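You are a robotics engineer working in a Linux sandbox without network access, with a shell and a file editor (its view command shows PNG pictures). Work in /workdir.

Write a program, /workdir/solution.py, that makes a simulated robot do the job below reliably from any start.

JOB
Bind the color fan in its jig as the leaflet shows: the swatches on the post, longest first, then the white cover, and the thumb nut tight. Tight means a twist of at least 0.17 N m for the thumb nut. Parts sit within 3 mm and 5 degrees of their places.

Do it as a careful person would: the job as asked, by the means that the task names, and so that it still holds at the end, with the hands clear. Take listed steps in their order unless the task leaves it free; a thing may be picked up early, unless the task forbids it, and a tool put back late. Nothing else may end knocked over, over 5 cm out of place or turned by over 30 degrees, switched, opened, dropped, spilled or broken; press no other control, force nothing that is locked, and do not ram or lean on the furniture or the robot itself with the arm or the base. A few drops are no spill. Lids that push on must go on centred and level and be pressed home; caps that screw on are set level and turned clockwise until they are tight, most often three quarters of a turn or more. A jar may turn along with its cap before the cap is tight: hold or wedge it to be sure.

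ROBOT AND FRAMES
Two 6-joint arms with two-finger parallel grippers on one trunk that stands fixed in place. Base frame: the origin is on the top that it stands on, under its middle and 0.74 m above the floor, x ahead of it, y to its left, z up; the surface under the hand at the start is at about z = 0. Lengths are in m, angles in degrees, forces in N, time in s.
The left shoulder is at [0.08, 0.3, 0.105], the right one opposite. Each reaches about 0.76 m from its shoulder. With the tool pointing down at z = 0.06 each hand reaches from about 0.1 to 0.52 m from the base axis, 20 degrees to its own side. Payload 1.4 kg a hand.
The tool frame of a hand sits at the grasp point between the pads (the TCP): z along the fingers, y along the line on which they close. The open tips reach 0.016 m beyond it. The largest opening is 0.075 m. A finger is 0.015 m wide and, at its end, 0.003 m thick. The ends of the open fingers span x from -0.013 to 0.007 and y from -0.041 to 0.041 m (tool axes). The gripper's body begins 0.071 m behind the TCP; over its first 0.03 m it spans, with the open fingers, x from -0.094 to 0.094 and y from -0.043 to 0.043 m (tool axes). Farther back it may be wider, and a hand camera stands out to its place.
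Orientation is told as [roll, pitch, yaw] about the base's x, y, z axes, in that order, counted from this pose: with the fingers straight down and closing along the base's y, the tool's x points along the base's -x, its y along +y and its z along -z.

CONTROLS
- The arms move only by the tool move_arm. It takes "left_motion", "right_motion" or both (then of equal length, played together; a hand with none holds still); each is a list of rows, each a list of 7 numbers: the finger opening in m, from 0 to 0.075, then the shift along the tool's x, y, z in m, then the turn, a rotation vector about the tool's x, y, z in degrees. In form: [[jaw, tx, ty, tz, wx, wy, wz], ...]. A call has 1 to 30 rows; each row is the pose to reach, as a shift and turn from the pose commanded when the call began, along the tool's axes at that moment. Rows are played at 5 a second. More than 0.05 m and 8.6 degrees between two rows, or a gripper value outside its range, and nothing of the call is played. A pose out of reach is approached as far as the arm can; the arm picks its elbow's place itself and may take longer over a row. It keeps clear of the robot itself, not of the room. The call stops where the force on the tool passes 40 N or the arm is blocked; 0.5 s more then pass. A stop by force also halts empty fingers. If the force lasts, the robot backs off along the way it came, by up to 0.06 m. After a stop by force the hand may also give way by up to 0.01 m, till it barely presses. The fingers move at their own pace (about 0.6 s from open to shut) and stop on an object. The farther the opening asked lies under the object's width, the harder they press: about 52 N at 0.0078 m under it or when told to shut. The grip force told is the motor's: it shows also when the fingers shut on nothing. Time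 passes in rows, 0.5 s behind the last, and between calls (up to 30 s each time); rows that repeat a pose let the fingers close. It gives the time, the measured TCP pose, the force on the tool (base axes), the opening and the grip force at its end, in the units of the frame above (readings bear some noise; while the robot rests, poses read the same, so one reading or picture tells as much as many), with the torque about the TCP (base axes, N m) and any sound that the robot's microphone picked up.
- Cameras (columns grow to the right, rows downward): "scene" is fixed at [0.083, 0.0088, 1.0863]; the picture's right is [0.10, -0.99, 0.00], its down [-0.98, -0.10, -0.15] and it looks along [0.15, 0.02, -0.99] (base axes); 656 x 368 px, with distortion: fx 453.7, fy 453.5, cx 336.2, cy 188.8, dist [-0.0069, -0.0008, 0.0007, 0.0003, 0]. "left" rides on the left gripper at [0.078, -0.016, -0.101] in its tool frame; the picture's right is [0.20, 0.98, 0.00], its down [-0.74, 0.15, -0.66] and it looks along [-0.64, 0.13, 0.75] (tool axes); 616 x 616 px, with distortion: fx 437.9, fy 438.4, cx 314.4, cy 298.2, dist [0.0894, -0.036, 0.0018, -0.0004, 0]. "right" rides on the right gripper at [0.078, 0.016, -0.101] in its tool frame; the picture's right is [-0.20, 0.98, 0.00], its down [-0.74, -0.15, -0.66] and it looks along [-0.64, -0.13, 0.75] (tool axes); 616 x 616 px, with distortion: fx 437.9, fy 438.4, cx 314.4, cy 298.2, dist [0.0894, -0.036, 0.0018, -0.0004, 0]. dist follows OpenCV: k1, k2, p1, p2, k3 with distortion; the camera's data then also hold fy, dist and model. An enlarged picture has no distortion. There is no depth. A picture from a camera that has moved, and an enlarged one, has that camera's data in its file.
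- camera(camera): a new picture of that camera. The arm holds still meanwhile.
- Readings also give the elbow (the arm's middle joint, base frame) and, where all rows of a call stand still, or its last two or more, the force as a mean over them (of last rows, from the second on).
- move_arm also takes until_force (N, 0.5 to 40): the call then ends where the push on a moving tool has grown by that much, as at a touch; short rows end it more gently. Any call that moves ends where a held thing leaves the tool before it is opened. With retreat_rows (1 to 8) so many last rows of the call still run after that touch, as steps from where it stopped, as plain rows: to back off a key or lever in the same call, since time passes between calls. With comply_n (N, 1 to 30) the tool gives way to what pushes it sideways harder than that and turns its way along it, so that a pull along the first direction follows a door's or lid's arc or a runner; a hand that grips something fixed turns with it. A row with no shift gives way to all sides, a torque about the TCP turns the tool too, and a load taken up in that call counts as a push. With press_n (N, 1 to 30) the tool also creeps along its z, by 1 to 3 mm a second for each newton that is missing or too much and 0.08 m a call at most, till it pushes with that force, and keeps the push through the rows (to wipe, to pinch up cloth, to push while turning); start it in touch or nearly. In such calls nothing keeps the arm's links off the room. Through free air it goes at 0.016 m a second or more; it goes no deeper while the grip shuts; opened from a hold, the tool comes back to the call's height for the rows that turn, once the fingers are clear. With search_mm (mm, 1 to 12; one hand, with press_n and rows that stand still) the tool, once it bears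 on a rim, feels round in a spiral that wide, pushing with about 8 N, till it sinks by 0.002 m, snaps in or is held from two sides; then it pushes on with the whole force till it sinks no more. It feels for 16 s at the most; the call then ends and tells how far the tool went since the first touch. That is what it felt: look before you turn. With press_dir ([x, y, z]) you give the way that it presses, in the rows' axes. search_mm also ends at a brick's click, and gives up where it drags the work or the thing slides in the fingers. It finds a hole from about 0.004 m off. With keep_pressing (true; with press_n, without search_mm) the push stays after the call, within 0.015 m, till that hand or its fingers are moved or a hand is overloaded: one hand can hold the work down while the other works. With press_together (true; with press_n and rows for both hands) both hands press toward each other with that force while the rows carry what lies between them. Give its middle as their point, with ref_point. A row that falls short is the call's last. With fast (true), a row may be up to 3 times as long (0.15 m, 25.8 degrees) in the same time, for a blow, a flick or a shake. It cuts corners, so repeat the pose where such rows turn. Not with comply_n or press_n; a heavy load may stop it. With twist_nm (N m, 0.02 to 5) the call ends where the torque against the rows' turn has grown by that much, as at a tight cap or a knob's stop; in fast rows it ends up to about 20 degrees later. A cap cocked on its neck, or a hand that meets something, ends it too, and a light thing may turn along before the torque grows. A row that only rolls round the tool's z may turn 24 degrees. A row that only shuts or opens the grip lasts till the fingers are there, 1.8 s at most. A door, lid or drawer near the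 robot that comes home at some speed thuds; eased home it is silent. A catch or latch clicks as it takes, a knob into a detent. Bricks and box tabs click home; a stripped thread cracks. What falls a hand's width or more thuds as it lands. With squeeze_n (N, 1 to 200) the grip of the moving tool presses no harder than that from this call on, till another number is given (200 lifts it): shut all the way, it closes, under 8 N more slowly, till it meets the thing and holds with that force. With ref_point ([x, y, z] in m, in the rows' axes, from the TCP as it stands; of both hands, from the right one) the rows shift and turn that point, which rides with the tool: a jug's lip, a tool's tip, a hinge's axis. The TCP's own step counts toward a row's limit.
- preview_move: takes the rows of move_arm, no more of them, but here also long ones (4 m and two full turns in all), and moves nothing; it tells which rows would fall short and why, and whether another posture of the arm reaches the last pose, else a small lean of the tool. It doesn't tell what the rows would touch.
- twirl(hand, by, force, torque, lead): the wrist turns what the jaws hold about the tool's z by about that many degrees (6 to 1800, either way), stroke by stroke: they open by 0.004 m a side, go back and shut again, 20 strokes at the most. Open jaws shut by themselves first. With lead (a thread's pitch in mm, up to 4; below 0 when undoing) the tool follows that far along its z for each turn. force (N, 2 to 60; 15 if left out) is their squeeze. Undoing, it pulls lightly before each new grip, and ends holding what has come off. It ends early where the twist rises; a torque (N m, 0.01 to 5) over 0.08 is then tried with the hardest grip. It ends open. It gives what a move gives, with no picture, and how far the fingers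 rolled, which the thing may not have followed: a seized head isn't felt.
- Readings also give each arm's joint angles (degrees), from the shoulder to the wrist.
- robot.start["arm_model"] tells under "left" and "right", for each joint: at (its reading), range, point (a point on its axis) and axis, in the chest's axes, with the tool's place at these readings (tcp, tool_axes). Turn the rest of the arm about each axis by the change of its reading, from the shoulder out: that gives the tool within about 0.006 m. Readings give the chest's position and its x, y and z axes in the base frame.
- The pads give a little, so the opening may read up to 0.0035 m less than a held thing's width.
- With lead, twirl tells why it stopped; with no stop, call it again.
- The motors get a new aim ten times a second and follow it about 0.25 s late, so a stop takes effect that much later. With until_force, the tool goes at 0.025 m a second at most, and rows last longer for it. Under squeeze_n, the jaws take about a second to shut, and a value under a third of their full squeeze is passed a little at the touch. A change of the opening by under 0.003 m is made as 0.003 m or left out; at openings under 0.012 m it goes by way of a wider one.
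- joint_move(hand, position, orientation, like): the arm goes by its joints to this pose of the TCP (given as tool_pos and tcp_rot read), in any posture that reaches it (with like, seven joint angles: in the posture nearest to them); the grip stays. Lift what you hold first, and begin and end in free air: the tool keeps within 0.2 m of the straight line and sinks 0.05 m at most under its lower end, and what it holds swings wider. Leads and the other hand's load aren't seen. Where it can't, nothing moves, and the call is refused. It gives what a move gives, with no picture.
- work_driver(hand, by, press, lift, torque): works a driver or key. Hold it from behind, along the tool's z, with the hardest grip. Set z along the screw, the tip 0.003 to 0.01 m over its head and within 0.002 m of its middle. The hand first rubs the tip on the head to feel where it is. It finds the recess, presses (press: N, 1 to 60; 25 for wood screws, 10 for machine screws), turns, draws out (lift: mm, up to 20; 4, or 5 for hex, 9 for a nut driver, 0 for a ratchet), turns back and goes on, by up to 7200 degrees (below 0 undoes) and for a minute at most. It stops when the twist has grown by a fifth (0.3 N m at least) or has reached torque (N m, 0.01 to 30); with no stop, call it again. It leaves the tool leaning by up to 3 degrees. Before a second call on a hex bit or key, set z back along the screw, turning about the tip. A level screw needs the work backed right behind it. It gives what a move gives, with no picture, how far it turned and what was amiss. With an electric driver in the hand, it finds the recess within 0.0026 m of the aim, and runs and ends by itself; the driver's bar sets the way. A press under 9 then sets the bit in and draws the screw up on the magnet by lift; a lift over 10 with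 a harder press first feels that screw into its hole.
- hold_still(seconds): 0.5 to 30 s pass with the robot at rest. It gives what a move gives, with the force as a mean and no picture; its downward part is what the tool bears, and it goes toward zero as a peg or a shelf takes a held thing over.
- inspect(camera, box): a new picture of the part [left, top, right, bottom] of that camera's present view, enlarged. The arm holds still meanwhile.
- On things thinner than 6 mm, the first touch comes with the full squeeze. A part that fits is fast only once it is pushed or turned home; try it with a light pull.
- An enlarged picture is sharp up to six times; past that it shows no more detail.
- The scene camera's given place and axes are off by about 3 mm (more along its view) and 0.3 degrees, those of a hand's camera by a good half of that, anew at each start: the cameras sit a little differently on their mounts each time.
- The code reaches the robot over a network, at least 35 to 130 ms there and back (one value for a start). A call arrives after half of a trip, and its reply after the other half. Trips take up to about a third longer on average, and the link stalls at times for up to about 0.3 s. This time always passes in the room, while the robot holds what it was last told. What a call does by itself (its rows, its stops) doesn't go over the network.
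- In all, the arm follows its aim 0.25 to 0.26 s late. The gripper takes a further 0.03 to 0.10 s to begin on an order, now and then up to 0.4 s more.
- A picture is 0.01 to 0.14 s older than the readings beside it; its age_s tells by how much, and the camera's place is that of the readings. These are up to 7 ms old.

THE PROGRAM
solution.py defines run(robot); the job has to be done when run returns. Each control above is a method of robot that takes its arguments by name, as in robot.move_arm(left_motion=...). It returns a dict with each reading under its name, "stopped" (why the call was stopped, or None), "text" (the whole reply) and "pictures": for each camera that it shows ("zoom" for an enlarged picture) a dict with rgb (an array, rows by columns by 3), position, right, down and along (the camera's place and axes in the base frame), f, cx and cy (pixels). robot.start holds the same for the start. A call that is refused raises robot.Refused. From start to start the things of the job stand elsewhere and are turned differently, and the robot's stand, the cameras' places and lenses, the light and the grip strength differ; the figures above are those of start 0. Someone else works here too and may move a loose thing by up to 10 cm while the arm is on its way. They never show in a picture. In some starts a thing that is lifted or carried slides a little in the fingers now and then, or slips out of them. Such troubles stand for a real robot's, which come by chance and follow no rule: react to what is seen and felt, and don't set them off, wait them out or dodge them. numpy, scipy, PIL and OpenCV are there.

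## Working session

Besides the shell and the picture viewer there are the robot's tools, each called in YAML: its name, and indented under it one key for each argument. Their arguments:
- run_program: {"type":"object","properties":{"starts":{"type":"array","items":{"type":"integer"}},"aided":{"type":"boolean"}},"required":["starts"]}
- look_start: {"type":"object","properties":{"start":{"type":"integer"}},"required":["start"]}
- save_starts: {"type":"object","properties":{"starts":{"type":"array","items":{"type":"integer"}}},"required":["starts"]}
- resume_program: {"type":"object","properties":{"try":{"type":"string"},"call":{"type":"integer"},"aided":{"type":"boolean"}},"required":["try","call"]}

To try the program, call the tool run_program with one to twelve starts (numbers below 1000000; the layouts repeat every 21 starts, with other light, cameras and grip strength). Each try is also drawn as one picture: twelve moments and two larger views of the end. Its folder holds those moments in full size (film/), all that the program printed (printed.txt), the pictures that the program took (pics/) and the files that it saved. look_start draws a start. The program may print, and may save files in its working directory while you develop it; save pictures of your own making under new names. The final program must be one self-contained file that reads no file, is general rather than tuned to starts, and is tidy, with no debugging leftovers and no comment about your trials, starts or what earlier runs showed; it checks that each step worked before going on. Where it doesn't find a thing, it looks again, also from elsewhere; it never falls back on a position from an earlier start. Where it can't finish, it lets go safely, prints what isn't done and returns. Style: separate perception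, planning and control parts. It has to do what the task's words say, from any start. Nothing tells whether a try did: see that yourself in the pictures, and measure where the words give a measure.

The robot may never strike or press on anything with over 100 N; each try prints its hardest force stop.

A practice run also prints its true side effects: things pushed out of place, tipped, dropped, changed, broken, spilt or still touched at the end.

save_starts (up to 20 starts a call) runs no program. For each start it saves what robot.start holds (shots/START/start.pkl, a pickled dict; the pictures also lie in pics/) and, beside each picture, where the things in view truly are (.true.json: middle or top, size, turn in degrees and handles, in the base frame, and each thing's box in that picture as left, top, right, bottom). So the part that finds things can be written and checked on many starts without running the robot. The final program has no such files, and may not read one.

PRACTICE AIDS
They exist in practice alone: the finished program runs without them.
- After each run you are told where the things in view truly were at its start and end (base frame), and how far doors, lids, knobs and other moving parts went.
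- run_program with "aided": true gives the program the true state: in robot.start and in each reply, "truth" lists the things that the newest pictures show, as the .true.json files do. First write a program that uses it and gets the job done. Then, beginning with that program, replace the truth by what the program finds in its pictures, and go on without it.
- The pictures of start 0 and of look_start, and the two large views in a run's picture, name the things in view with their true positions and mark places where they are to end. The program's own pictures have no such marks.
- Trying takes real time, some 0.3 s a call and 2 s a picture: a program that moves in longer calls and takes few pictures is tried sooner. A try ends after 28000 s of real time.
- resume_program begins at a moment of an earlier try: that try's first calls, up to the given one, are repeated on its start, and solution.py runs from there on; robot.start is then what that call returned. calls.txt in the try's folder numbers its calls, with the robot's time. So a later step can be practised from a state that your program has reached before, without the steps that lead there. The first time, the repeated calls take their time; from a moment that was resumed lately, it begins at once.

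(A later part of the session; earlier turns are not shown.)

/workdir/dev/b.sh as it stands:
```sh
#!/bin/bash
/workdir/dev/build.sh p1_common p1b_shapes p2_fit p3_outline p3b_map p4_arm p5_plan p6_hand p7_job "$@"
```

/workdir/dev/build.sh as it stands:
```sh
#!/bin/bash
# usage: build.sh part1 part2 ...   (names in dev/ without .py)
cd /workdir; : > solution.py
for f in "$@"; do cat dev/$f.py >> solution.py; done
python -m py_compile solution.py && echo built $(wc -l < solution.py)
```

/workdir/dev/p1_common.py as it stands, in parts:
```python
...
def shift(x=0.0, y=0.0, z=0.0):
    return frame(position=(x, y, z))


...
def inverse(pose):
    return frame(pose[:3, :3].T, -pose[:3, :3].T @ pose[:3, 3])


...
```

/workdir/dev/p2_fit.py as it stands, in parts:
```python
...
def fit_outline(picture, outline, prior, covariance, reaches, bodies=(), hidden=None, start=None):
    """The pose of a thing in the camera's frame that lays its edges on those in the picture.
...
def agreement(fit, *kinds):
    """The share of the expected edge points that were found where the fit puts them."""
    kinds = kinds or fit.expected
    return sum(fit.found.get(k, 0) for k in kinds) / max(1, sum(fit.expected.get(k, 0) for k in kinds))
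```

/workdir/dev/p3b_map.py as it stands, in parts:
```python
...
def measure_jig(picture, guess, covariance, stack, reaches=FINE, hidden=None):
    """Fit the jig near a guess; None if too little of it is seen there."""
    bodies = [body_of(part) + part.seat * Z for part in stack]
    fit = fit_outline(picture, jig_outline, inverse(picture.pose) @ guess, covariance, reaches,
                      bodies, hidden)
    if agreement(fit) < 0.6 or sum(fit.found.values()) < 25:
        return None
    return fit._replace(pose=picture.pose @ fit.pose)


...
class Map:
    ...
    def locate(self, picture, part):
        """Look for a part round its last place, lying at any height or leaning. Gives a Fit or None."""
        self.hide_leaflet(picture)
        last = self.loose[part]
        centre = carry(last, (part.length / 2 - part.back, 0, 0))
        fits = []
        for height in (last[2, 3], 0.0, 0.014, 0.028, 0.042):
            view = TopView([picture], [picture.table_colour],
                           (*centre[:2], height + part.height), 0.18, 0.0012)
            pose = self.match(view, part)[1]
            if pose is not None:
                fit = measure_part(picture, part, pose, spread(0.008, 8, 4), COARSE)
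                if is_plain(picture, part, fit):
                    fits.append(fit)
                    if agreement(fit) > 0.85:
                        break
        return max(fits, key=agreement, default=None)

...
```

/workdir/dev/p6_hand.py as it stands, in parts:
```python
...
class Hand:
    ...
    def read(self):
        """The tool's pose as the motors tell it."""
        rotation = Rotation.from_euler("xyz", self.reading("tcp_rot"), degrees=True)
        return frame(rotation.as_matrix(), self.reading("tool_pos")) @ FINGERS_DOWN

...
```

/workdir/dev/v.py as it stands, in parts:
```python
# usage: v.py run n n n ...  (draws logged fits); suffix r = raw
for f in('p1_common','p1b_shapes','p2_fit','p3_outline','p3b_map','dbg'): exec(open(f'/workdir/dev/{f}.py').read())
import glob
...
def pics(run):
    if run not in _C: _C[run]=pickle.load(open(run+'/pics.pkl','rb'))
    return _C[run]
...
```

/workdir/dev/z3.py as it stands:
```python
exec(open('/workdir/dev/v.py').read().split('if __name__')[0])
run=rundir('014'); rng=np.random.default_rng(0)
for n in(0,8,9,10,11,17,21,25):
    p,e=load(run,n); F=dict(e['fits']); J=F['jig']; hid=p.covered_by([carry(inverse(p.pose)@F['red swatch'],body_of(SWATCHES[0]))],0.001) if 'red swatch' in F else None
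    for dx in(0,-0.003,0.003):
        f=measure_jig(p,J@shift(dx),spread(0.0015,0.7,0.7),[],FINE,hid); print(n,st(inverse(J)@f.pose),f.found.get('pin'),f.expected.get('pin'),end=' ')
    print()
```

```bash
cd /workdir; cat > dev/ed.py <<'E'
def sub(f,a,b,n=1):
    f='/workdir/dev/'+f+'.py'; s=open(f).read(); assert a in s,(f,a); open(f,'w').write(s.replace(a,b) if n==0 else s.replace(a,b,n))
def cut(f,a,b,new):
    f='/workdir/dev/'+f+'.py'; s=open(f).read(); i=s.index(a); j=s.index(b,i) if b else len(s); open(f,'w').write(s[:i]+new+s[j:])
E
python - <<'E'
exec(open('/workdir/dev/ed.py').read())
cut('p3b_map','    fit = fit_outline(picture, jig_outline','    if agreement(fit) < 0.6','''    fits = []
    for along in (0, -0.003, 0.003, -0.006, 0.006):
        fits.append(fit_outline(picture, jig_outline, inverse(picture.pose) @ guess @ shift(along),
                                covariance, reaches, bodies, hidden))
        if agreement(fits[-1], "end", "pin") > 0.8:
            break
    fit = max(fits, key=lambda fit: agreement(fit, "end", "pin"))
''')
E
dev/b.sh dbg trace; python dev/z3.py | tail -4
```

```text
built 1737
11 [  0.30   0.00   0.06 | -0.24  0.01  0.02] 20 22 11 [  0.30   0.00   0.06 | -0.24  0.01  0.02] 20 22 11 [  0.39  -0.00   0.02 | -0.26 -0.09  0.01] 20 22 
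17 [  0.12   0.00   0.05 | -0.21 -0.00  0.01] 23 24 17 [  0.04   0.00   0.10 | -0.19  0.08  0.02] 23 24 17 [  0.12   0.00   0.05 | -0.21 -0.00  0.01] 23 24 
21 [ -0.23   0.01   0.04 | -0.24 -0.06  0.01] 32 32 21 [ -0.30   0.01   0.08 | -0.23  0.01  0.01] 31 32 21 [ -0.23   0.01   0.04 | -0.24 -0.06  0.01] 32 32 
25 [ -0.13  -0.01  -0.05 | -0.12 -0.15  0.02] 30 32 25 [ -0.14  -0.01  -0.07 | -0.12 -0.15  0.03] 30 32 25 [ -0.11  -0.01  -0.04 | -0.13 -0.16  0.02] 30 32 
```

run_program:
  starts: [0,3,5,19]

```text
start 0: the program ran to its end; ended at 384 s after 315 calls; force stops 0; side effects: cf back was pushed out of place; picture: runs/015_start0/film.png
truly, at the start (base frame, m): red swatch middle [0.441, -0.379, 0.014], turned -95.0 degrees; orange swatch middle [0.342, 0.127, 0.014], turned -81.0 degrees; yellow swatch middle [0.207, 0.106, 0.014], turned -81.0 degrees; green swatch middle [0.509, -0.385, 0.014], turned -95.0 degrees; blue swatch middle [0.274, 0.116, 0.014], turned -81.0 degrees; fan front cover middle [0.374, -0.373, 0.014], turned -95.0 degrees; thumb nut middle [0.456, -0.057, 0.008], turned 171.0 degrees; drying rest middle [0.441, -0.379, 0.006], turned -95.0 degrees; fan back cover middle [0.318, -0.1, 0.028], turned -90.0 degrees; drying rest middle [0.274, 0.116, 0.006], turned -81.0 degrees; fan leaflet middle [0.602, -0.032, 0.133], turned -93.0 degrees
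truly, at the end (base frame, m): red swatch middle [0.203, -0.094, 0.006], turned -92.0 degrees; orange swatch middle [0.204, -0.087, 0.01], turned -92.0 degrees; yellow swatch middle [0.204, -0.08, 0.014], turned -92.0 degrees; green swatch middle [0.204, -0.073, 0.018], turned -92.0 degrees; blue swatch middle [0.206, -0.067, 0.022], turned -90.0 degrees; fan front cover middle [0.205, -0.059, 0.026], turned -90.0 degrees; thumb nut middle [0.456, -0.057, 0.008], turned 171.0 degrees; fan back cover middle [0.203, -0.101, 0.018], turned -92.0 degrees; drying rest middle [0.274, 0.116, 0.006], turned -81.0 degrees; fan leaflet middle [0.602, -0.032, 0.133], turned -93.0 degrees; drying rest middle [0.441, -0.379, 0.006], turned -95.0 degrees
    raise Trouble(f"the {part.name} could not be brought to its seat")
<run_path>.Trouble: the white cover could not be brought to its seat
real time 2076

start 3: the program ran to its end; ended at 213 s after 167 calls; force stops 0; side effects: none; picture: runs/015_start3/film.png
truly, at the start (base frame, m): red swatch middle [0.368, -0.379, 0.014], turned -115.0 degrees; orange swatch middle [0.288, 0.171, 0.014], turned -82.0 degrees; yellow swatch middle [0.153, 0.152, 0.014], turned -82.0 degrees; green swatch middle [0.43, -0.408, 0.014], turned -115.0 degrees; blue swatch middle [0.221, 0.162, 0.014], turned -82.0 degrees; fan front cover middle [0.307, -0.35, 0.014], turned -115.0 degrees; thumb nut middle [0.117, -0.472, 0.008], turned -3.0 degrees; drying rest middle [0.368, -0.379, 0.006], turned -115.0 degrees; drying rest middle [0.221, 0.162, 0.006], turned -82.0 degrees; fan back cover middle [0.268, -0.1, 0.028], turned -90.0 degrees; fan leaflet middle [0.548, 0.012, 0.133], turned -77.0 degrees
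truly, at the end (base frame, m): red swatch middle [0.268, -0.094, 0.016], turned -90.0 degrees; orange swatch middle [0.268, -0.087, 0.02], turned -90.0 degrees; yellow swatch middle [0.153, 0.152, 0.014], turned -82.0 degrees; green swatch middle [0.43, -0.408, 0.014], turned -115.0 degrees; blue swatch middle [0.221, 0.162, 0.014], turned -82.0 degrees; fan front cover middle [0.307, -0.35, 0.014], turned -115.0 degrees; thumb nut middle [0.117, -0.472, 0.008], turned -3.0 degrees; drying rest middle [0.221, 0.162, 0.006], turned -82.0 degrees; drying rest middle [0.368, -0.379, 0.006], turned -115.0 degrees; fan back cover middle [0.268, -0.1, 0.028], turned -90.0 degrees
    raise Trouble(f"the {part.name} could not be brought to its seat")
<run_path>.Trouble: the yellow swatch could not be brought to its seat
real time 798

start 5: the program ran to its end; ended at 2 s after 8 calls; force stops 0; side effects: none; picture: runs/015_start5/film.png
truly, at the start (base frame, m): red swatch middle [0.549, -0.39, 0.014], turned -75.0 degrees; orange swatch middle [0.21, 0.087, 0.014], turned -17.0 degrees; yellow swatch middle [0.17, -0.043, 0.014], turned -17.0 degrees; green swatch middle [0.615, -0.372, 0.014], turned -75.0 degrees; blue swatch middle [0.19, 0.022, 0.014], turned -17.0 degrees; fan front cover middle [0.484, -0.407, 0.014], turned -75.0 degrees; thumb nut middle [0.709, -0.21, 0.008], turned 130.0 degrees; fan leaflet middle [0.558, 0.007, 0.133], turned -41.0 degrees; drying rest middle [0.19, 0.022, 0.006], turned -17.0 degrees; drying rest middle [0.549, -0.39, 0.006], turned -75.0 degrees; fan back cover middle [0.402, -0.164, 0.028], turned -45.0 degrees
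truly, at the end (base frame, m): red swatch middle [0.549, -0.39, 0.014], turned -75.0 degrees; orange swatch middle [0.21, 0.087, 0.014], turned -17.0 degrees; yellow swatch middle [0.17, -0.043, 0.014], turned -17.0 degrees; green swatch middle [0.615, -0.372, 0.014], turned -75.0 degrees; blue swatch middle [0.19, 0.022, 0.014], turned -17.0 degrees; fan front cover middle [0.484, -0.407, 0.014], turned -75.0 degrees; thumb nut middle [0.709, -0.21, 0.008], turned 130.0 degrees; drying rest middle [0.549, -0.39, 0.006], turned -75.0 degrees; drying rest middle [0.19, 0.022, 0.006], turned -17.0 degrees; fan leaflet middle [0.558, 0.007, 0.133], turned -41.0 degrees; fan back cover middle [0.402, -0.164, 0.028], turned -45.0 degrees
    raise Trouble(reply["stopped"])
<run_path>.Trouble: stopped in row 5 (left hand): the arm was blocked; the commanded pose is now the measured one
real time 10

start 19: the program ran to its end; ended at 625 s after 420 calls; force stops 0; side effects: none; picture: runs/015_start19/film.png
truly, at the start (base frame, m): red swatch middle [0.342, -0.428, 0.014], turned -71.0 degrees; orange swatch middle [0.311, 0.122, 0.014], turned -96.0 degrees; yellow swatch middle [0.176, 0.136, 0.014], turned -96.0 degrees; green swatch middle [0.406, -0.406, 0.014], turned -71.0 degrees; blue swatch middle [0.244, 0.129, 0.014], turned -96.0 degrees; fan front cover middle [0.277, -0.449, 0.014], turned -71.0 degrees; thumb nut middle [0.25, -0.157, 0.008], turned -53.0 degrees; drying rest middle [0.342, -0.428, 0.006], turned -71.0 degrees; fan back cover middle [0.318, -0.15, 0.028], turned -90.0 degrees; drying rest middle [0.244, 0.129, 0.006], turned -96.0 degrees; fan leaflet middle [0.589, -0.076, 0.133], turned -76.0 degrees
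truly, at the end (base frame, m): red swatch middle [0.318, -0.143, 0.016], turned -90.0 degrees; orange swatch middle [0.318, -0.136, 0.02], turned -90.0 degrees; yellow swatch middle [0.318, -0.129, 0.024], turned -90.0 degrees; green swatch middle [0.318, -0.122, 0.028], turned -90.0 degrees; blue swatch middle [0.318, -0.115, 0.032], turned -90.0 degrees; fan front cover middle [0.277, -0.449, 0.014], turned -71.0 degrees; thumb nut middle [0.25, -0.157, 0.008], turned -53.0 degrees; drying rest middle [0.342, -0.428, 0.006], turned -71.0 degrees; fan back cover middle [0.318, -0.15, 0.028], turned -90.0 degrees; drying rest middle [0.244, 0.129, 0.006], turned -96.0 degrees
    raise Trouble(f"the {part.name} could not be brought to its seat")
<run_path>.Trouble: the white cover could not be brought to its seat
real time 3502
```

```bash
cd /workdir; cut -c1-200 runs/015_start0/log.txt | grep -v follow | head -70
```

```text
overview 10 pics jig (313 -31 0.0 y-90.0 l0.0) leaflet (504 -32 0.0 y-2.4 l0.0) red(445 -317 12.0 y-95.0 l0.0) orange(327 180 12.0 y-81.0 l0.0) yellow(194 152 12.0 y-81.0 l0.0) green(511 -344 12.0 y-9
#12 PLAN red swatch right x20 h-180 p-0 r0 d2.5 
 calibrated right p0 0.96 en 77/77 pi 27/32 po 67/73 si 88/88 [ -4.02   5.73   0.36 | -2.01  0.65  0.39]
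 locate p1 (441 -316 9.4 y-95.3 l1.6) 1.00 en 21/21 ho 24/24 si 93/93
 picked gap 32.9 [  0.34   0.13  -0.06 | -0.15  0.40 -0.31] p7 0.98 en 19/19 ho 23/24 si 20/20
 #33 post [  0.17  -1.11  77.69 |  0.88  0.05  0.15] lag [0. 0. 0.] held [-19.7  -0.1  13.6] jig [-0.9 -0.9  1.5] | p8 0.96 en 17/18 ho 21/24 si 56/56 | p8 1.00 en 18/18 pi 11/11 si 69/69
 #35 post [  0.80  -0.27  56.14 |  0.05 -0.48  0.09] lag [ 0.3 -0.7 -0.8] held [-19.7  -0.1  13.6] jig [-1.  -0.3  1.4] | p9 0.97 en 18/18 ho 21/24 si 56/56 | p9 1.00 en 5/5 pi 15/15 si 70/70
 #38 post [  1.24   0.02  51.18 |  0.27 -0.74 -0.29] lag [ 0.2 -0.9 -2.6] held [-18.8   0.1  12.6] jig [-0.9 -0.6  1.5] | p11 1.00 en 19/19 ho 24/24 si 20/20 | p10 0.98 pi 17/19 si 69/69
 #41 post [  1.05   0.31  49.76 |  0.42 -0.68 -0.51] lag [ 0.8 -1.1 -2.4] held [-18.1   0.2  11.8] jig [-1.  -0.2  1.6] | p13 0.98 en 19/19 ho 24/24 si 18/19 | p12 0.98 pi 19/21 si 69/69
 #43 wriggled [  1.79   0.02  40.19 | -0.38 -0.43 -0.18] lag [-0.  -1.7 -1.9]
 #44 sink True [  1.60   0.03  39.19 | -0.39 -0.43 -0.19] lag [-0.  -1.5 -1.6]
 #45 sink True [  0.54  -0.01  19.47 | -0.20 -0.02 -0.28] lag [-0.1 -0.5  0.5]
 SEATED True red swatch [  0.59  -0.15   2.03 |  1.05 -2.27 -0.22] p14 0.83 en 18/21 ho 14/24 si 84/95 t=58
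#51 PLAN orange swatch left x15 h0 p10 r0 d2.5 
 calibrated left p15 1.00 en 103/104 pi 31/31 po 27/27 si 148/148 [ 12.22  -1.51   1.18 | -0.57 -3.87  0.74]
 locate p16 (329 185 14.9 y-81.2 l0.6) 1.00 en 42/42 ho 24/24 si 152/152
 picked gap 32.9 [ -0.02  -0.09   1.18 |  0.46  0.10  0.21] p23 0.98 br 13/13 en 19/21 ho 24/24 si 25/25
 #77 post [  1.07  -0.31  77.90 |  0.67 -0.41 -0.05] lag [0. 0. 0.] held [14.3 -0.1 10.7] jig [-0.6 -0.3  0.3] | p24 0.97 br 12/13 en 36/39 ho 24/24 si 63/63 | p24 1.00 en 16/16 po 6/6 si 70/70
 #79 post [  0.31  -0.22  56.98 | -0.20  0.57 -0.01] lag [ 0.4  0.2 -0.3] held [14.3 -0.1 10.7] jig [-0.9  0.5  0.2] | p25 0.99 br 13/13 en 38/39 ho 24/24 si 63/63 | p25 1.00 en 39/39 po 6/6 si 76/76
 #81 post [  0.35   0.56  50.57 | -0.25  0.34 -0.03] lag [ 0.9 -0.3 -0.9] held [14.3 -0.1 10.7] jig [-0.6  0.4  1. ] | p26 1.00 br 13/13 en 39/39 ho 24/24 si 63/63 | p26 0.99 en 49/50 po 6/6 si 74/74
 #83 post [ -0.03   0.36  48.77 | -0.36  0.42 -0.03] lag [ 0.4 -0.4 -1.3] held [14.3 -0.1 10.7] jig [-0.4 -0.2  0.9] | p27 1.00 br 13/13 en 39/39 ho 24/24 si 63/63 | p27 1.00 en 54/54 pi 2/2 po 6/6 si
 #84 sink True [ -0.83   0.50  40.93 | -0.07  0.22  0.03] lag [ 0.7  0.5 -1.4]
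 #85 sink True [ -0.17  -0.03  23.97 | -0.36  0.42 -0.03] lag [0.  0.1 1.6]
 SEATED True orange swatch [ -0.57   0.55   0.44 | -0.13  0.06  0.01] p28 0.94 en 36/42 ho 17/24 si 152/152 t=107
#91 PLAN yellow swatch left x10 h0 p10 r0 d2.5 
 locate p29 (195 155 14.3 y-80.9 l0.4) 0.99 en 39/42 ho 24/24 si 138/138
 picked gap 32.9 [  0.50  -0.05  -0.49 | -0.20 -0.08  0.06] p35 0.99 br 14/14 en 20/21 ho 24/24 si 24/24
 #109 post [  0.37   2.41  75.66 |  0.30 -0.50  0.67] lag [0. 0. 0.] held [ 9.2 -0.1 13.3] jig [ 0.4 -1.4  0.2] | p36 0.93 br 5/14 en 39/39 ho 24/24 si 55/55 | p36 1.00 en 16/16 po 6/6 si 70/70
 #112 post [ -0.18  -0.70  57.44 | -0.12  1.45 -0.11] lag [-0.8  0.2  0.4] held [ 9.3 -0.1 13.2] jig [ 0.4 -1.3  0.3] | p38 0.99 br 14/14 en 20/21 ho 24/24 si 25/25 | p37 1.00 en 62/62 po 6/6 si 77/77
 #114 post [  0.73  -1.43  48.94 | -0.09  0.94 -0.55] lag [-1.6  0.1 -2.4] held [ 9.3 -0.1 13.2] jig [-0.4 -0.8  0.8] | p39 0.96 br 9/14 en 39/39 ho 24/24 si 55/55 | p39 1.00 en 74/74 pi 7/7 po 5/5 si
 #116 post [  0.49  -1.30  49.04 | -0.16  0.40 -0.27] lag [-1.8 -0.1 -2.3] held [ 9.3 -0.1 13.2] jig [-0.5 -0.1  0.8] | p40 0.96 br 9/14 en 39/39 ho 24/24 si 55/55 | p40 0.99 en 71/72 pi 8/8 po 6/6 si
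 #118 wriggled [  1.10  -1.91  46.09 |  0.24 -0.20 -0.37] lag [-2.1 -1.   4.5]
 #119 wriggled [ -1.31  -0.94  41.20 | -0.07  0.50 -0.45] lag [-1.   1.2 -0.1]
 #120 sink True [ -1.27  -0.94  41.39 | -0.08  0.40 -0.45] lag [-1.   1.2  0.2]
 #121 sink True [ -0.41  -1.10  26.97 |  0.03  0.30 -0.42] lag [-1.2  0.4  2.3]
 SEATED True yellow swatch [ -0.73  -0.01  -0.07 |  0.54 -0.14 -0.11] p41 0.94 en 38/42 ho 16/24 si 138/138 t=150
#127 PLAN green swatch right x35 h-180 p-0 r0 d2.5 
 locate p42 (507 -343 9.8 y-95.4 l1.4) 1.00 en 21/21 ho 24/24 si 110/110
 picked gap 32.9 [  0.77   0.06   1.93 |  0.14  0.26 -0.06] p49 1.00 en 19/19 ho 24/24 si 22/22
 #150 post [ -0.21   0.09  75.82 |  1.06 -0.39  0.09] lag [0. 0. 0.] held [-34.2  -0.1  11.6] jig [-0.4 -0.1  1.5] | p50 0.95 en 18/18 ho 24/24 si 56/61 | p50 1.00 en 1/1 pi 16/16 si 72/72
 #152 post [ -0.31  -0.50  57.87 |  0.23 -0.03  0.09] lag [-0.2  0.2  1.3] held [-34.2  -0.1  11.6] jig [-0.5  0.1  2. ] | p51 1.00 en 18/18 ho 24/24 si 60/60 | p51 1.00 pi 13/13 si 70/70
 #155 post [  0.82  -0.26  53.13 |  0.06 -0.18 -0.04] lag [-0.1  0.   1.6] held [-33.6   0.1  11. ] jig [-0.6  0.2  1.8] | p53 1.00 en 19/19 ho 24/24 si 22/22 | p52 1.00 pi 18/18 si 69/69
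 #158 post [ -0.50   0.61  48.14 | -0.02  0.04  0.06] lag [0.4 0.4 1.4] held [-34.2  -0.   11.6] jig [-0.7  0.3  1.8] | p55 1.00 en 19/19 ho 24/24 si 22/22 | p54 0.99 pi 22/23 si 68/68
 #159 sink True [  0.47   0.04  41.44 | -0.11  0.04  0.07] lag [ 0.3 -0.3  1.8]
 #161 wriggled [  0.44   0.23  36.05 |  0.18  0.44  0.07] lag [ 0.3 -0.5  4.9]
 #162 wriggled [ -0.05   0.26  35.86 | -0.02  0.35 -0.03] lag [ 0.3 -0.   4.8]
 #163 wriggled [ -0.06   0.28  35.92 |  0.08  0.44 -0.02] lag [ 0.3 -0.   4.8]
 #164 wriggled [ -0.08   0.17  31.60 | -0.22  0.14 -0.03] lag [0.2 0.1 0.7]
 #164 sink True [ -0.08   0.17  31.60 | -0.22  0.14 -0.03] lag [0.2 0.1 0.7]
 SEATED True green swatch [  0.28   0.54  -0.19 | -0.02 -0.43 -0.32] p56 0.74 en 21/21 ho 19/24 si 76/112 t=219
#170 PLAN blue swatch right x35 h-180 p10 r0 d2.5 
 locate p57 (264 151 19.1 y-81.5 l0.7) 1.00 en 21/21 ho 24/24 si 101/101
 picked gap 32.9 [ -0.53   0.09  -1.95 | -0.16  0.11 -0.10] p64 1.00 en 19/19 ho 24/24 si 31/31
 #191 post [ -1.30  -1.26  67.78 |  0.22 -0.90  0.31] lag [0. 0. 0.] held [-34.9  -0.1  22.6] jig [-1.3 -0.4  1.7] | p65 0.92 en 38/39 ho 15/24 si 59/59 | p65 1.00 en 15/15 pi 13/13 si 73/73
 #194 post [  1.89  -0.15  60.12 |  0.53 -0.47 -0.21] lag [ 0.6 -0.5  1.4] held [-33.6   0.3  21.1] jig [-1.1  0.   1.3] | p67 1.00 en 18/18 ho 24/24 si 30/30 | p66 1.00 en 13/13 pi 13/13 si 73/73
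 #197 post [  1.19   0.39  54.42 |  0.02 -0.06 -0.47] lag [ 0.5 -0.9  3.4] held [-33.4   0.4  20.9] jig [-1.3 -0.4  1.3] | p69 0.97 en 18/18 ho 22/24 si 31/31 | p68 0.99 en 10/11 pi 15/15 si 73/73
 #200 post [ -0.78   1.21  47.28 |  0.09  0.83  0.12] lag [ 0.8 -1.   2.9] held [-34.9  -0.1  22.5] jig [-1.7 -0.7  1.3] | p71 1.00 en 19/19 ho 24/24 si 31/31 | p70 1.00 en 6/6 pi 22/22 si 74/74
 #202 wriggled [ -1.19   1.94  46.34 |  0.38  0.85 -0.24] lag [1.8 1.  4.7]
 #203 wriggled [ -0.87   2.32  46.29 |  0.48  0.75 -0.16] lag [2.2 0.7 4.7]
 #204 wriggled [ -0.97   2.21  46.29 |  0.48  0.75 -0.16] lag [2.1 0.8 4.7]
 #205 wriggled [ -0.46   2.32  46.31 |  0.48  0.75 -0.16] lag [2.2 0.3 4.7]
 #205 sink False [ -0.46   2.32  46.31 |  0.48  0.75 -0.16] lag [2.2 0.3 4.7]
 #207 post [  0.99   1.26  58.03 |  0.20  0.48 -0.15] lag [-0.  -2.1 -1.7] held [-34.9  -0.1  22.5] jig [-1.2  0.3  1.7] | p72 0.91 en 38/39 ho 15/24 si 59/60 | p72 1.00 en 13/13 pi 16/16 si 73/73
 #209 post [  0.77   2.15  58.54 |  0.52  0.45 -0.29] lag [ 0.4 -2.  -0.7] held [-34.9  -0.1  22.5] jig [-2.  -1.4  1.5] | p73 0.93 en 38/39 ho 17/24 si 60/60 | p73 1.00 en 16/16 pi 16/16 si 72/72
 #212 post [  1.25   0.96  58.03 |  0.51  0.17 -0.38] lag [ 1.3 -1.5  3.3] held [-33.5   0.4  20.8] jig [-2.1 -1.3  1.3] | p75 1.00 en 18/18 ho 24/24 si 30/30 | p74 1.00 en 14/14 pi 16/16 si 73/73
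 #215 post [ -0.58  -0.08  48.64 |  0.05 -0.16  0.06] lag [ 2.  -1.8  3.2] held [-34.    0.2  21.4] jig [-1.4 -0.3  1. ] | p77 1.00 en 18/18 ho 24/24 si 32/32 | p76 1.00 en 3/3 pi 25/25 si 75/75
 #217 wriggled [  0.35   0.26  43.34 |  0.34  0.34 -0.09] lag [ 0.1 -0.4  1. ]
 #218 sink True [  0.58  -0.16  42.25 |  0.24  0.24 -0.07] lag [-0.2 -0.6  1. ]
 #220 wriggled [  1.10  -0.07  33.60 |  0.14  0.33 -0.04] lag [-0.1 -1.2  1. ]
 #220 sink True [  1.10  -0.07  33.60 |  0.14  0.33 -0.04] lag [-0.1 -1.2  1. ]
```

```bash
cd /workdir/dev; wc -l p*.py trace.py; cat p7_job.py
```

```text
   99 p1_common.py
   73 p1b_shapes.py
  178 p2_fit.py
  317 p3_outline.py
  165 p3b_map.py
  113 p4_arm.py
  258 p5_plan.py
  149 p6_hand.py
  281 p7_job.py
   65 trace.py
 1698 total
# --------------------------------------------------------------------------------------
# Control: the job
# --------------------------------------------------------------------------------------

ATTEMPTS = 4
TIGHT = 0.25    # N m; the job asks for 0.17


def part_way(seen, wanted, gain):
    """A pose at the wanted height that makes good only a share of the other differences."""
    pose = blend(seen, wanted, gain)
    pose[2, 3] = wanted[2, 3]
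    return pose


class Job:
    def __init__(self, robot):
        self.robot = robot
        readings = {name: value for name, value in robot.start.items() if name != "pictures"}
        self.hands = {side: Hand(robot, side, readings) for side in ("left", "right")}
        self.world = Map()
        self.planner = Planner(self.world, {side: hand.arm for side, hand in self.hands.items()})

    # Getting about

    def travel(self, hand, goal):
        route = self.planner.route(hand.side, hand.angles, goal, hand.spheres(), hand.part)
        if route is None:
            raise Trouble(f"there is no clear way for the {hand.side} arm")
        hand.swing(route)

    def park(self, hand):
        if np.abs(hand.angles - PARKED).max() > 0.1:
            self.travel(hand, PARKED)

    def take_turn(self, side):
        """Give one hand the table."""
        for other in self.hands.values():
            if other.side != side:
                self.park(other)
        return self.hands[side]

    def rise(self, hand):
        """Straight up as far as the arm can, then on to the height of the ways."""
        hand.glide(shift(z=0.015) @ hand.pose, 0.004)
        hand.swing([self.planner.hover(hand.side, hand.pose)], 0.01)

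    # Finding things

    def scene_pictures(self):
        """The scene camera's view of the table in enlarged pieces, then as a whole."""
        whole = Picture(self.robot.camera(camera="scene")["pictures"]["scene"])
        pictures = [Picture(self.robot.inspect(camera="scene", box=region)["pictures"]["zoom"])
                    for region in tiles_of(whole)] + [whole]
        for picture in pictures:
            picture.hide([body for hand in self.hands.values() for body in hand.arm.bodies(hand.angles)], 0.008)
        return pictures

    def survey(self, earlier=()):
        for hand in self.hands.values():
            self.park(hand)
        self.world.read_overview(self.scene_pictures() + list(earlier))

    def search(self, found):
        """Look from above, then with each hand's camera, until `found()`."""
        self.survey()
        for side, posture in itertools.product(self.hands, SEARCH_POSTURES):
            if found():
                break
            hand = self.take_turn(side)
            route = self.planner.route(side, hand.angles, posture, hand.spheres())
            if route and self.planner.is_roomy(side, posture, hand.spheres()):
                hand.swing(route)
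                self.world.read_picture(hand.look())
        return found()

    def calibrate(self, hand):
        """Learn from a look at the jig how the arm differs from its readings."""
        hand.calibrate_mount()
        self.travel(hand, self.planner.jig_view(hand.side))
        fit = measure_jig(hand.look(), self.world.jig, spread(0.02, 5, 5), self.world.stack,
                          (0.018, 0.012, *COARSE))
        if fit is None:
            raise Trouble("the jig is not where it was seen")
        hand.learn(fit, self.world.jig)
        hand.calibrated = True

    # Picking up and putting down

    def sight(self, hand, part, grasp):
        """Go over a part and find it. Gives its pose as this hand sees it, or None if it has moved."""
        expected = self.world.loose[part]
        if abs(hand.jaw - opening_for(part)) > 0.001:
            hand.set_jaw(opening_for(part))
        self.travel(hand, self.planner.hover(hand.side, expected @ grasp.pose))
        picture = hand.look()
        fit = self.world.locate(picture, part)
        self.world.read_picture(picture)
        if fit is None:
            if self.world.loose[part] is expected:
                del self.world.loose[part]
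            return None
        if part is NUT:
            fit = fit._replace(pose=fit.pose @ turn(Z, yaw_of(inverse(fit.pose) @ expected)))
        if self.world.note_part(part, fit.pose):
            hand.learn(fit, self.world.loose[part], spread((0.02, 0.02, 0.0005), 0.3, 20))
        way, angle = gap_between(expected, self.world.loose[part])
        return self.world.loose[part] if way < 0.015 and angle < 6 else None

    def follow(self, hand, part, pose):
        """Measure again a part that the hand is coming down on."""
        picture = hand.look()
        fit = measure_part(picture, part, pose, spread(0.003, 1, 1.5), (0.005, *FINE))
        if not is_plain(picture, part, fit):
            raise Trouble(f"the {part.name} is not where it was a moment ago")
        return fit.pose

    def pick(self, hand, part, pose, grasp):
        hand.glide(pose @ shift(z=0.024) @ grasp.pose)
        for height in (0.012, 0.006, 0.0, 0.0, 0.0):
            pose = self.follow(hand, part, pose)
            goal = pose @ shift(z=height) @ grasp.pose
            miss = np.abs((inverse(pose) @ (hand.pose - goal))[:3, 3])
            if not height and (miss < (0.002, 0.002, 0.0008)).all():
                break
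            hand.nudge(part_way(hand.pose, goal, 0.8))
        if abs(depth_of(part, grasp.pose)) < 0.001:
            hand.nudge(shift(z=-0.0015) @ hand.pose)
        held = inverse(hand.pose) @ pose
        hand.set_jaw(0)
        if not hand.holds(part):
            raise Trouble(f"the fingers missed the {part.name}")
        hand.part, hand.held = part, shift(y=-held[1, 3]) @ held
        self.rise(hand)
        self.check_hold(hand, hand.look(), True)

    def check_hold(self, hand, picture, anew=False):
        """See whether the part has slid in the fingers; if so, measure in an enlargement how it lies."""
        part, before = hand.part, hand.pose @ hand.held
        fits = (measure_part(picture, part, before, doubt, reaches)
                for doubt, reaches in ((spread(0.002, 2, 1.5), FINE), (spread(0.008, 8, 4), COARSE)))
        fit = next((fit for fit in fits if is_plain(picture, part, fit)), None)
        if fit is None or not hand.holds(part):
            raise Trouble(f"the {part.name} is not seen in the fingers")
        if anew or has_moved(picture, part, before, fit.pose):
            middle = (carry(fit.pose, part.height * Z) + carry(hand.pose, TIP * Z)) / 2
            closer = hand.look(region_round(picture, middle, 210))
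            doubt = fit.covariance + spread(0.001, 0.3, 0.3)
            fit = measure_part(closer, part, fit.pose, doubt, (0.0008, 0.0005, 0.0003))
            hand.held = inverse(hand.pose) @ fit.pose

    def set_down(self, hand, spot):
        part = hand.part
        goal = spot @ letting_go(part, inverse(hand.held))
        self.travel(hand, self.planner.hover(hand.side, goal))
        hand.glide(shift(z=0.015) @ goal)
        hand.glide(shift(z=-0.003) @ goal, 0.003)
        hand.glide(hand.pose)
        self.world.loose[part] = spot
        hand.set_jaw(opening_for(part))
        self.rise(hand)

    # Work at the post

    def view_jig(self, hand, jig):
        """The jig's pose as a hand that holds a part over it sees it."""
        picture = hand.look()
        self.check_hold(hand, picture)
        hidden = picture.covered_by([carry(inverse(hand.mount) @ hand.held, body_of(hand.part))], 0.001)
        for doubt, reaches in ((spread(0.0015, 0.7, 0.7), FINE), (spread(0.005, 2, 2), COARSE)):
            fit = measure_jig(picture, jig, doubt, self.world.stack, reaches, hidden)
            if fit is not None:
                return fit.pose
        raise Trouble("the jig is not seen under the hand")

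    def thread_on(self, hand):
        """Bring the held part's hole over the post's tip and onto it. Gives the jig's pose as seen there."""
        part, jig = hand.part, self.world.jig
        tip = flat(POST_TOP * Z, self.planner.nut_heading(hand.side, hand.held) if part is NUT else 0)
        self.travel(hand, self.planner.hover(hand.side, jig @ tip @ inverse(hand.held)))
        for _ in range(3):
            for height, gain in ((0.011, 1.0), (0.006, 0.8), (0.003, 0.7), (-0.005, 0.6)):
                jig = self.view_jig(hand, jig)
                if not self.planner.suits_post(hand.side, part, hand.held):
                    raise Trouble(f"the {part.name} lies badly in the fingers")
                pose = part_way(hand.pose @ hand.held, jig @ tip @ shift(z=height), gain)
                hand.nudge(pose @ inverse(hand.held), 0.003 if height > 0 else 0.0015)
            if part is NUT or hand.sink(jig @ tip @ shift(z=-0.005) @ inverse(hand.held)):
                return jig
            hand.glide(shift(z=0.014) @ hand.pose)
        raise Trouble(f"the {part.name} does not go over the post")

    def is_seated(self, hand, part, jig):
        picture = hand.look()
        fit = measure_jig(picture, jig, spread(0.003, 1, 1), self.world.stack + [part], (0.005, *FINE))
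        if fit is None:
            return False
        seat = fit.pose @ shift(z=part.seat)
        fit = measure_part(picture, part, seat, spread((0.0004, 0.0004, 0.003), 1.5, 2), (0.004, *FINE))
        way, angle = gap_between(seat, fit.pose)
        return is_plain(picture, part, fit) and way < 0.0025 and angle < 3.5

    def bind(self, hand):
        part = hand.part
        jig = self.thread_on(hand)
        if part is NUT:
            self.tighten(hand, jig)
        else:
            goal = jig @ shift(z=part.seat) @ letting_go(part, inverse(hand.held))
            hand.glide(goal, 0.003)
            hand.sink(goal)
            hand.glide(hand.pose)
        self.world.loose[part] = hand.pose @ hand.held
        hand.set_jaw(part.width + 0.012)
        hand.glide(shift(z=ABOVE_POST - carry(hand.pose, TIP * Z)[2]) @ hand.pose)
        if not self.is_seated(hand, part, jig):
            raise Trouble(f"the {part.name} is not seen on its seat")
        self.world.stack.append(part)
        del self.world.loose[part]
        self.rise(hand)

    def tighten(self, hand, jig):
        raise SystemExit

    # The order of things

    def try_part(self, part):
        """One go at bringing a part to its seat, or to a better place to take it from."""
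        if part not in self.world.loose and not self.search(lambda: part in self.world.loose):
            raise Trouble(f"the {part.name} is not found")
        plan = self.planner.choose(part)
        if plan is None:
            del self.world.loose[part]
            raise Trouble(f"the {part.name} lies where no hand can take it")
        hand = self.take_turn(plan.side)
        if not hand.calibrated:
            self.calibrate(hand)
        pose = self.sight(hand, part, plan.grasp)
        if pose is None:
            return
        self.pick(hand, part, pose, plan.grasp)
        if plan.spot is None:
            self.bind(hand)
        else:
            self.set_down(hand, plan.spot)

    def recover(self):
        """After a trouble, end with both hands empty and up."""
        for hand in self.hands.values():
            part = hand.part
            if part is not None:
                pose = hand.pose @ hand.held
                self.world.loose[part] = flat((*pose[:2, 3], 0), yaw_of(pose))
            if part is not None and hand.holds(part):
                self.rise(hand)
                spot = self.planner.spot_for(hand.side, part, hand.held, pose)
                self.set_down(hand, self.world.loose[part] if spot is None else spot)
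            elif hand.jaw == 0:
                hand.set_jaw(opening_for(SWATCHES[0]))
            if carry(hand.pose, TIP * Z)[2] < HOVER - 0.01:
                self.rise(hand)

    def work(self):
        self.survey(self.scene_pictures())
        if self.world.jig is None and not self.search(lambda: self.world.jig is not None):
            raise Trouble("the jig is not found")
        for part in PARTS:
            for _ in range(ATTEMPTS):
                try:
                    self.try_part(part)
                except Trouble as trouble:
                    print(f"Trying again: {trouble}.")
                    self.recover()
                if part in self.world.stack:
                    break
            else:
                raise Trouble(f"the {part.name} could not be brought to its seat")


def run(robot):
    Job(robot).work()
```

```bash
cd /workdir/dev; cat p6_hand.py
```

```text
# --------------------------------------------------------------------------------------
# Control: one hand
# --------------------------------------------------------------------------------------

class Trouble(Exception):
    """A step did not work out."""


class Hand:
    """Moves one hand in the frame of the map and takes its pictures."""

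    def __init__(self, robot, side, readings):
        self.robot, self.side, self.readings = robot, side, readings
        self.arm = Arm(robot.start["arm_model"][side], np.array(robot.start["chest position"]))
        self.mount = inverse(self.read) @ Picture(robot.start["pictures"][side]).pose
        self.aim = self.read    # the pose last commanded
        self.jaw = WIDE_OPEN
        self.part = None        # the part between the fingers
        self.held = None        # its pose in the tool's frame
        self.calibrated = False

    def reading(self, name):
        return self.readings[f"{self.side}_{name}"]

    @property
    def read(self):
        """The tool's pose as the motors tell it."""
        rotation = Rotation.from_euler("xyz", self.reading("tcp_rot"), degrees=True)
        return frame(rotation.as_matrix(), self.reading("tool_pos")) @ FINGERS_DOWN

    @property
    def angles(self):
        return np.radians(np.array(self.reading("joint angles"))[JOINTS])

    @property
    def pose(self):
        """The best estimate of the tool's true pose."""
        return self.arm.true_pose(self.angles, self.read)

    @property
    def gap(self):
        return self.reading("finger_gap")

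    def holds(self, part):
        return self.jaw == 0 and abs(self.gap - part.width) < 0.005

    def spheres(self):
        """Spheres that fill the hand and what it holds."""
        if self.part is None:
            return hand_spheres(self.jaw)
        points = carry(self.held, body_of(self.part))
        return np.vstack([hand_spheres(self.gap), np.c_[points, np.full(len(points), 0.002)]])

    def note(self, reply):
        self.readings.update({name: value for name, value in reply.items() if name != "pictures"})
        return reply

    def play(self, poses, **options):
        """Command one pose of the motors' tool after the other."""
        for first in range(0, len(poses), 30):
            chunk = poses[first:first + 30]
            steps = [to_step(inverse(self.aim) @ pose) for pose in chunk]
            rows = [[self.jaw, *step[:3].tolist(), *np.degrees(step[3:]).tolist()] for step in steps]
            reply = self.note(self.robot.move_arm(**{f"{self.side}_motion": rows}, **options))
            self.aim = self.read if reply["stopped"] else chunk[-1]
            if reply["stopped"]:
                raise Trouble(reply["stopped"])

    def line_to(self, aim, pace):
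        way, angle = gap_between(self.aim, aim)
        count = int(max(way / pace, angle / min(6.0, 400 * pace))) + 1
        return [blend(self.aim, aim, (i + 1) / count) for i in range(count)]

    def step_to(self, goal):
        """The step of the motors' tool that takes the true tool to `goal`."""
        angles, room = self.arm.solve([self.pose, goal])
        if room.min() < -60:
            return inverse(self.pose) @ goal
        here, there = self.arm.chain(angles)[0]
        return inverse(here) @ there

    def glide(self, goal, pace=0.008):
        """Go straight to a true pose, taking off any push that the hand still gives."""
        self.play(self.line_to(self.read @ self.step_to(goal), pace))

    def nudge(self, goal, pace=0.003):
        """Go a little further to a true pose, keeping the lead that the joints' friction needs."""
        self.play(self.line_to(self.aim @ self.step_to(goal), pace))

    def wriggle(self, goal, radius):
        """Go to a true pose and stroke to and fro across it, so that a hole finds its way over an edge."""
        centre = self.read @ self.step_to(goal)
        stroke = radius * np.array([0.6, 1, 0.6, 0, -0.6, -1, -0.6, 0])
        offsets = [way * direction for direction in circle(1.0, 3) for way in stroke]
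        self.play(self.line_to(centre, 0.01) + [shift(*offset) @ centre for offset in offsets])

    def sink(self, goal):
        """Go down to a true pose, wriggling under a light push where held up. Tells whether it got there."""
        for radius in (0.002, 0.003, 0.003, 0.004):
            short = (self.pose - goal)[2, 3]
            if short < 0.0025:
                return True
            self.wriggle(shift(z=max(short - 0.005, 0)) @ goal, radius)
            if short > 0.005 and (self.pose - goal)[2, 3] < short - 0.0025:
                self.glide(goal, 0.003)
        return (self.pose - goal)[2, 3] < 0.0025

    def swing(self, route, pace=0.03):
        """Move through rows of joint angles."""
        path = []
        for start, end in zip([self.angles, *route], route):
            poses = self.arm.chain(np.linspace(start, end, 9))[0]
            way, angle = np.max([gap_between(a, b) for a, b in zip(poses, poses[1:])], 0) * 8
            count = int(max(way / pace, angle / 6.5)) + 1
            path += list(self.arm.chain(np.linspace(start, end, count + 1)[1:])[0])
        self.aim = self.read
        offset = inverse(self.arm.chain(self.angles)[0][0]) @ self.read
        self.play([pose @ offset for pose in path])
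        self.aim = self.read
        if np.abs(self.angles - route[-1]).max() > np.radians(6):
            raise Trouble(f"the {self.side} arm did not get where it was sent")

    def set_jaw(self, opening):
        self.jaw = float(opening)
        if opening:
            self.part = None
        self.play([self.aim] * 3)

    def calibrate_mount(self):
        """Find from the sight of the fingertips where the camera truly sits."""
        reply = self.robot.inspect(camera=self.side, box=[150, 110, 480, 440])
        self.mount = measure_mount(Picture(reply["pictures"]["zoom"]), self.mount, self.gap)

    def learn(self, fit, pose, doubt=0):
        """Refine the arm's model from a fit of a thing whose true pose is known within `doubt`."""
        self.arm.learn(self.angles, self.read, inverse(self.pose) @ fit.pose, pose, fit.covariance + doubt)

    def look(self, region=None):
        """A picture, or an enlarged region of one, placed in the map and with the hand marked as hidden."""
        if region is None:
            picture = Picture(self.robot.camera(camera=self.side)["pictures"][self.side])
        else:
            picture = Picture(self.robot.inspect(camera=self.side, box=region)["pictures"]["zoom"])
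        picture.pose = self.pose @ self.mount
        picture.hidden = picture.covered_by([carry(inverse(self.mount), body)
                                             for body in gripper_bodies(self.gap)], 0.0015)
        return picture
```

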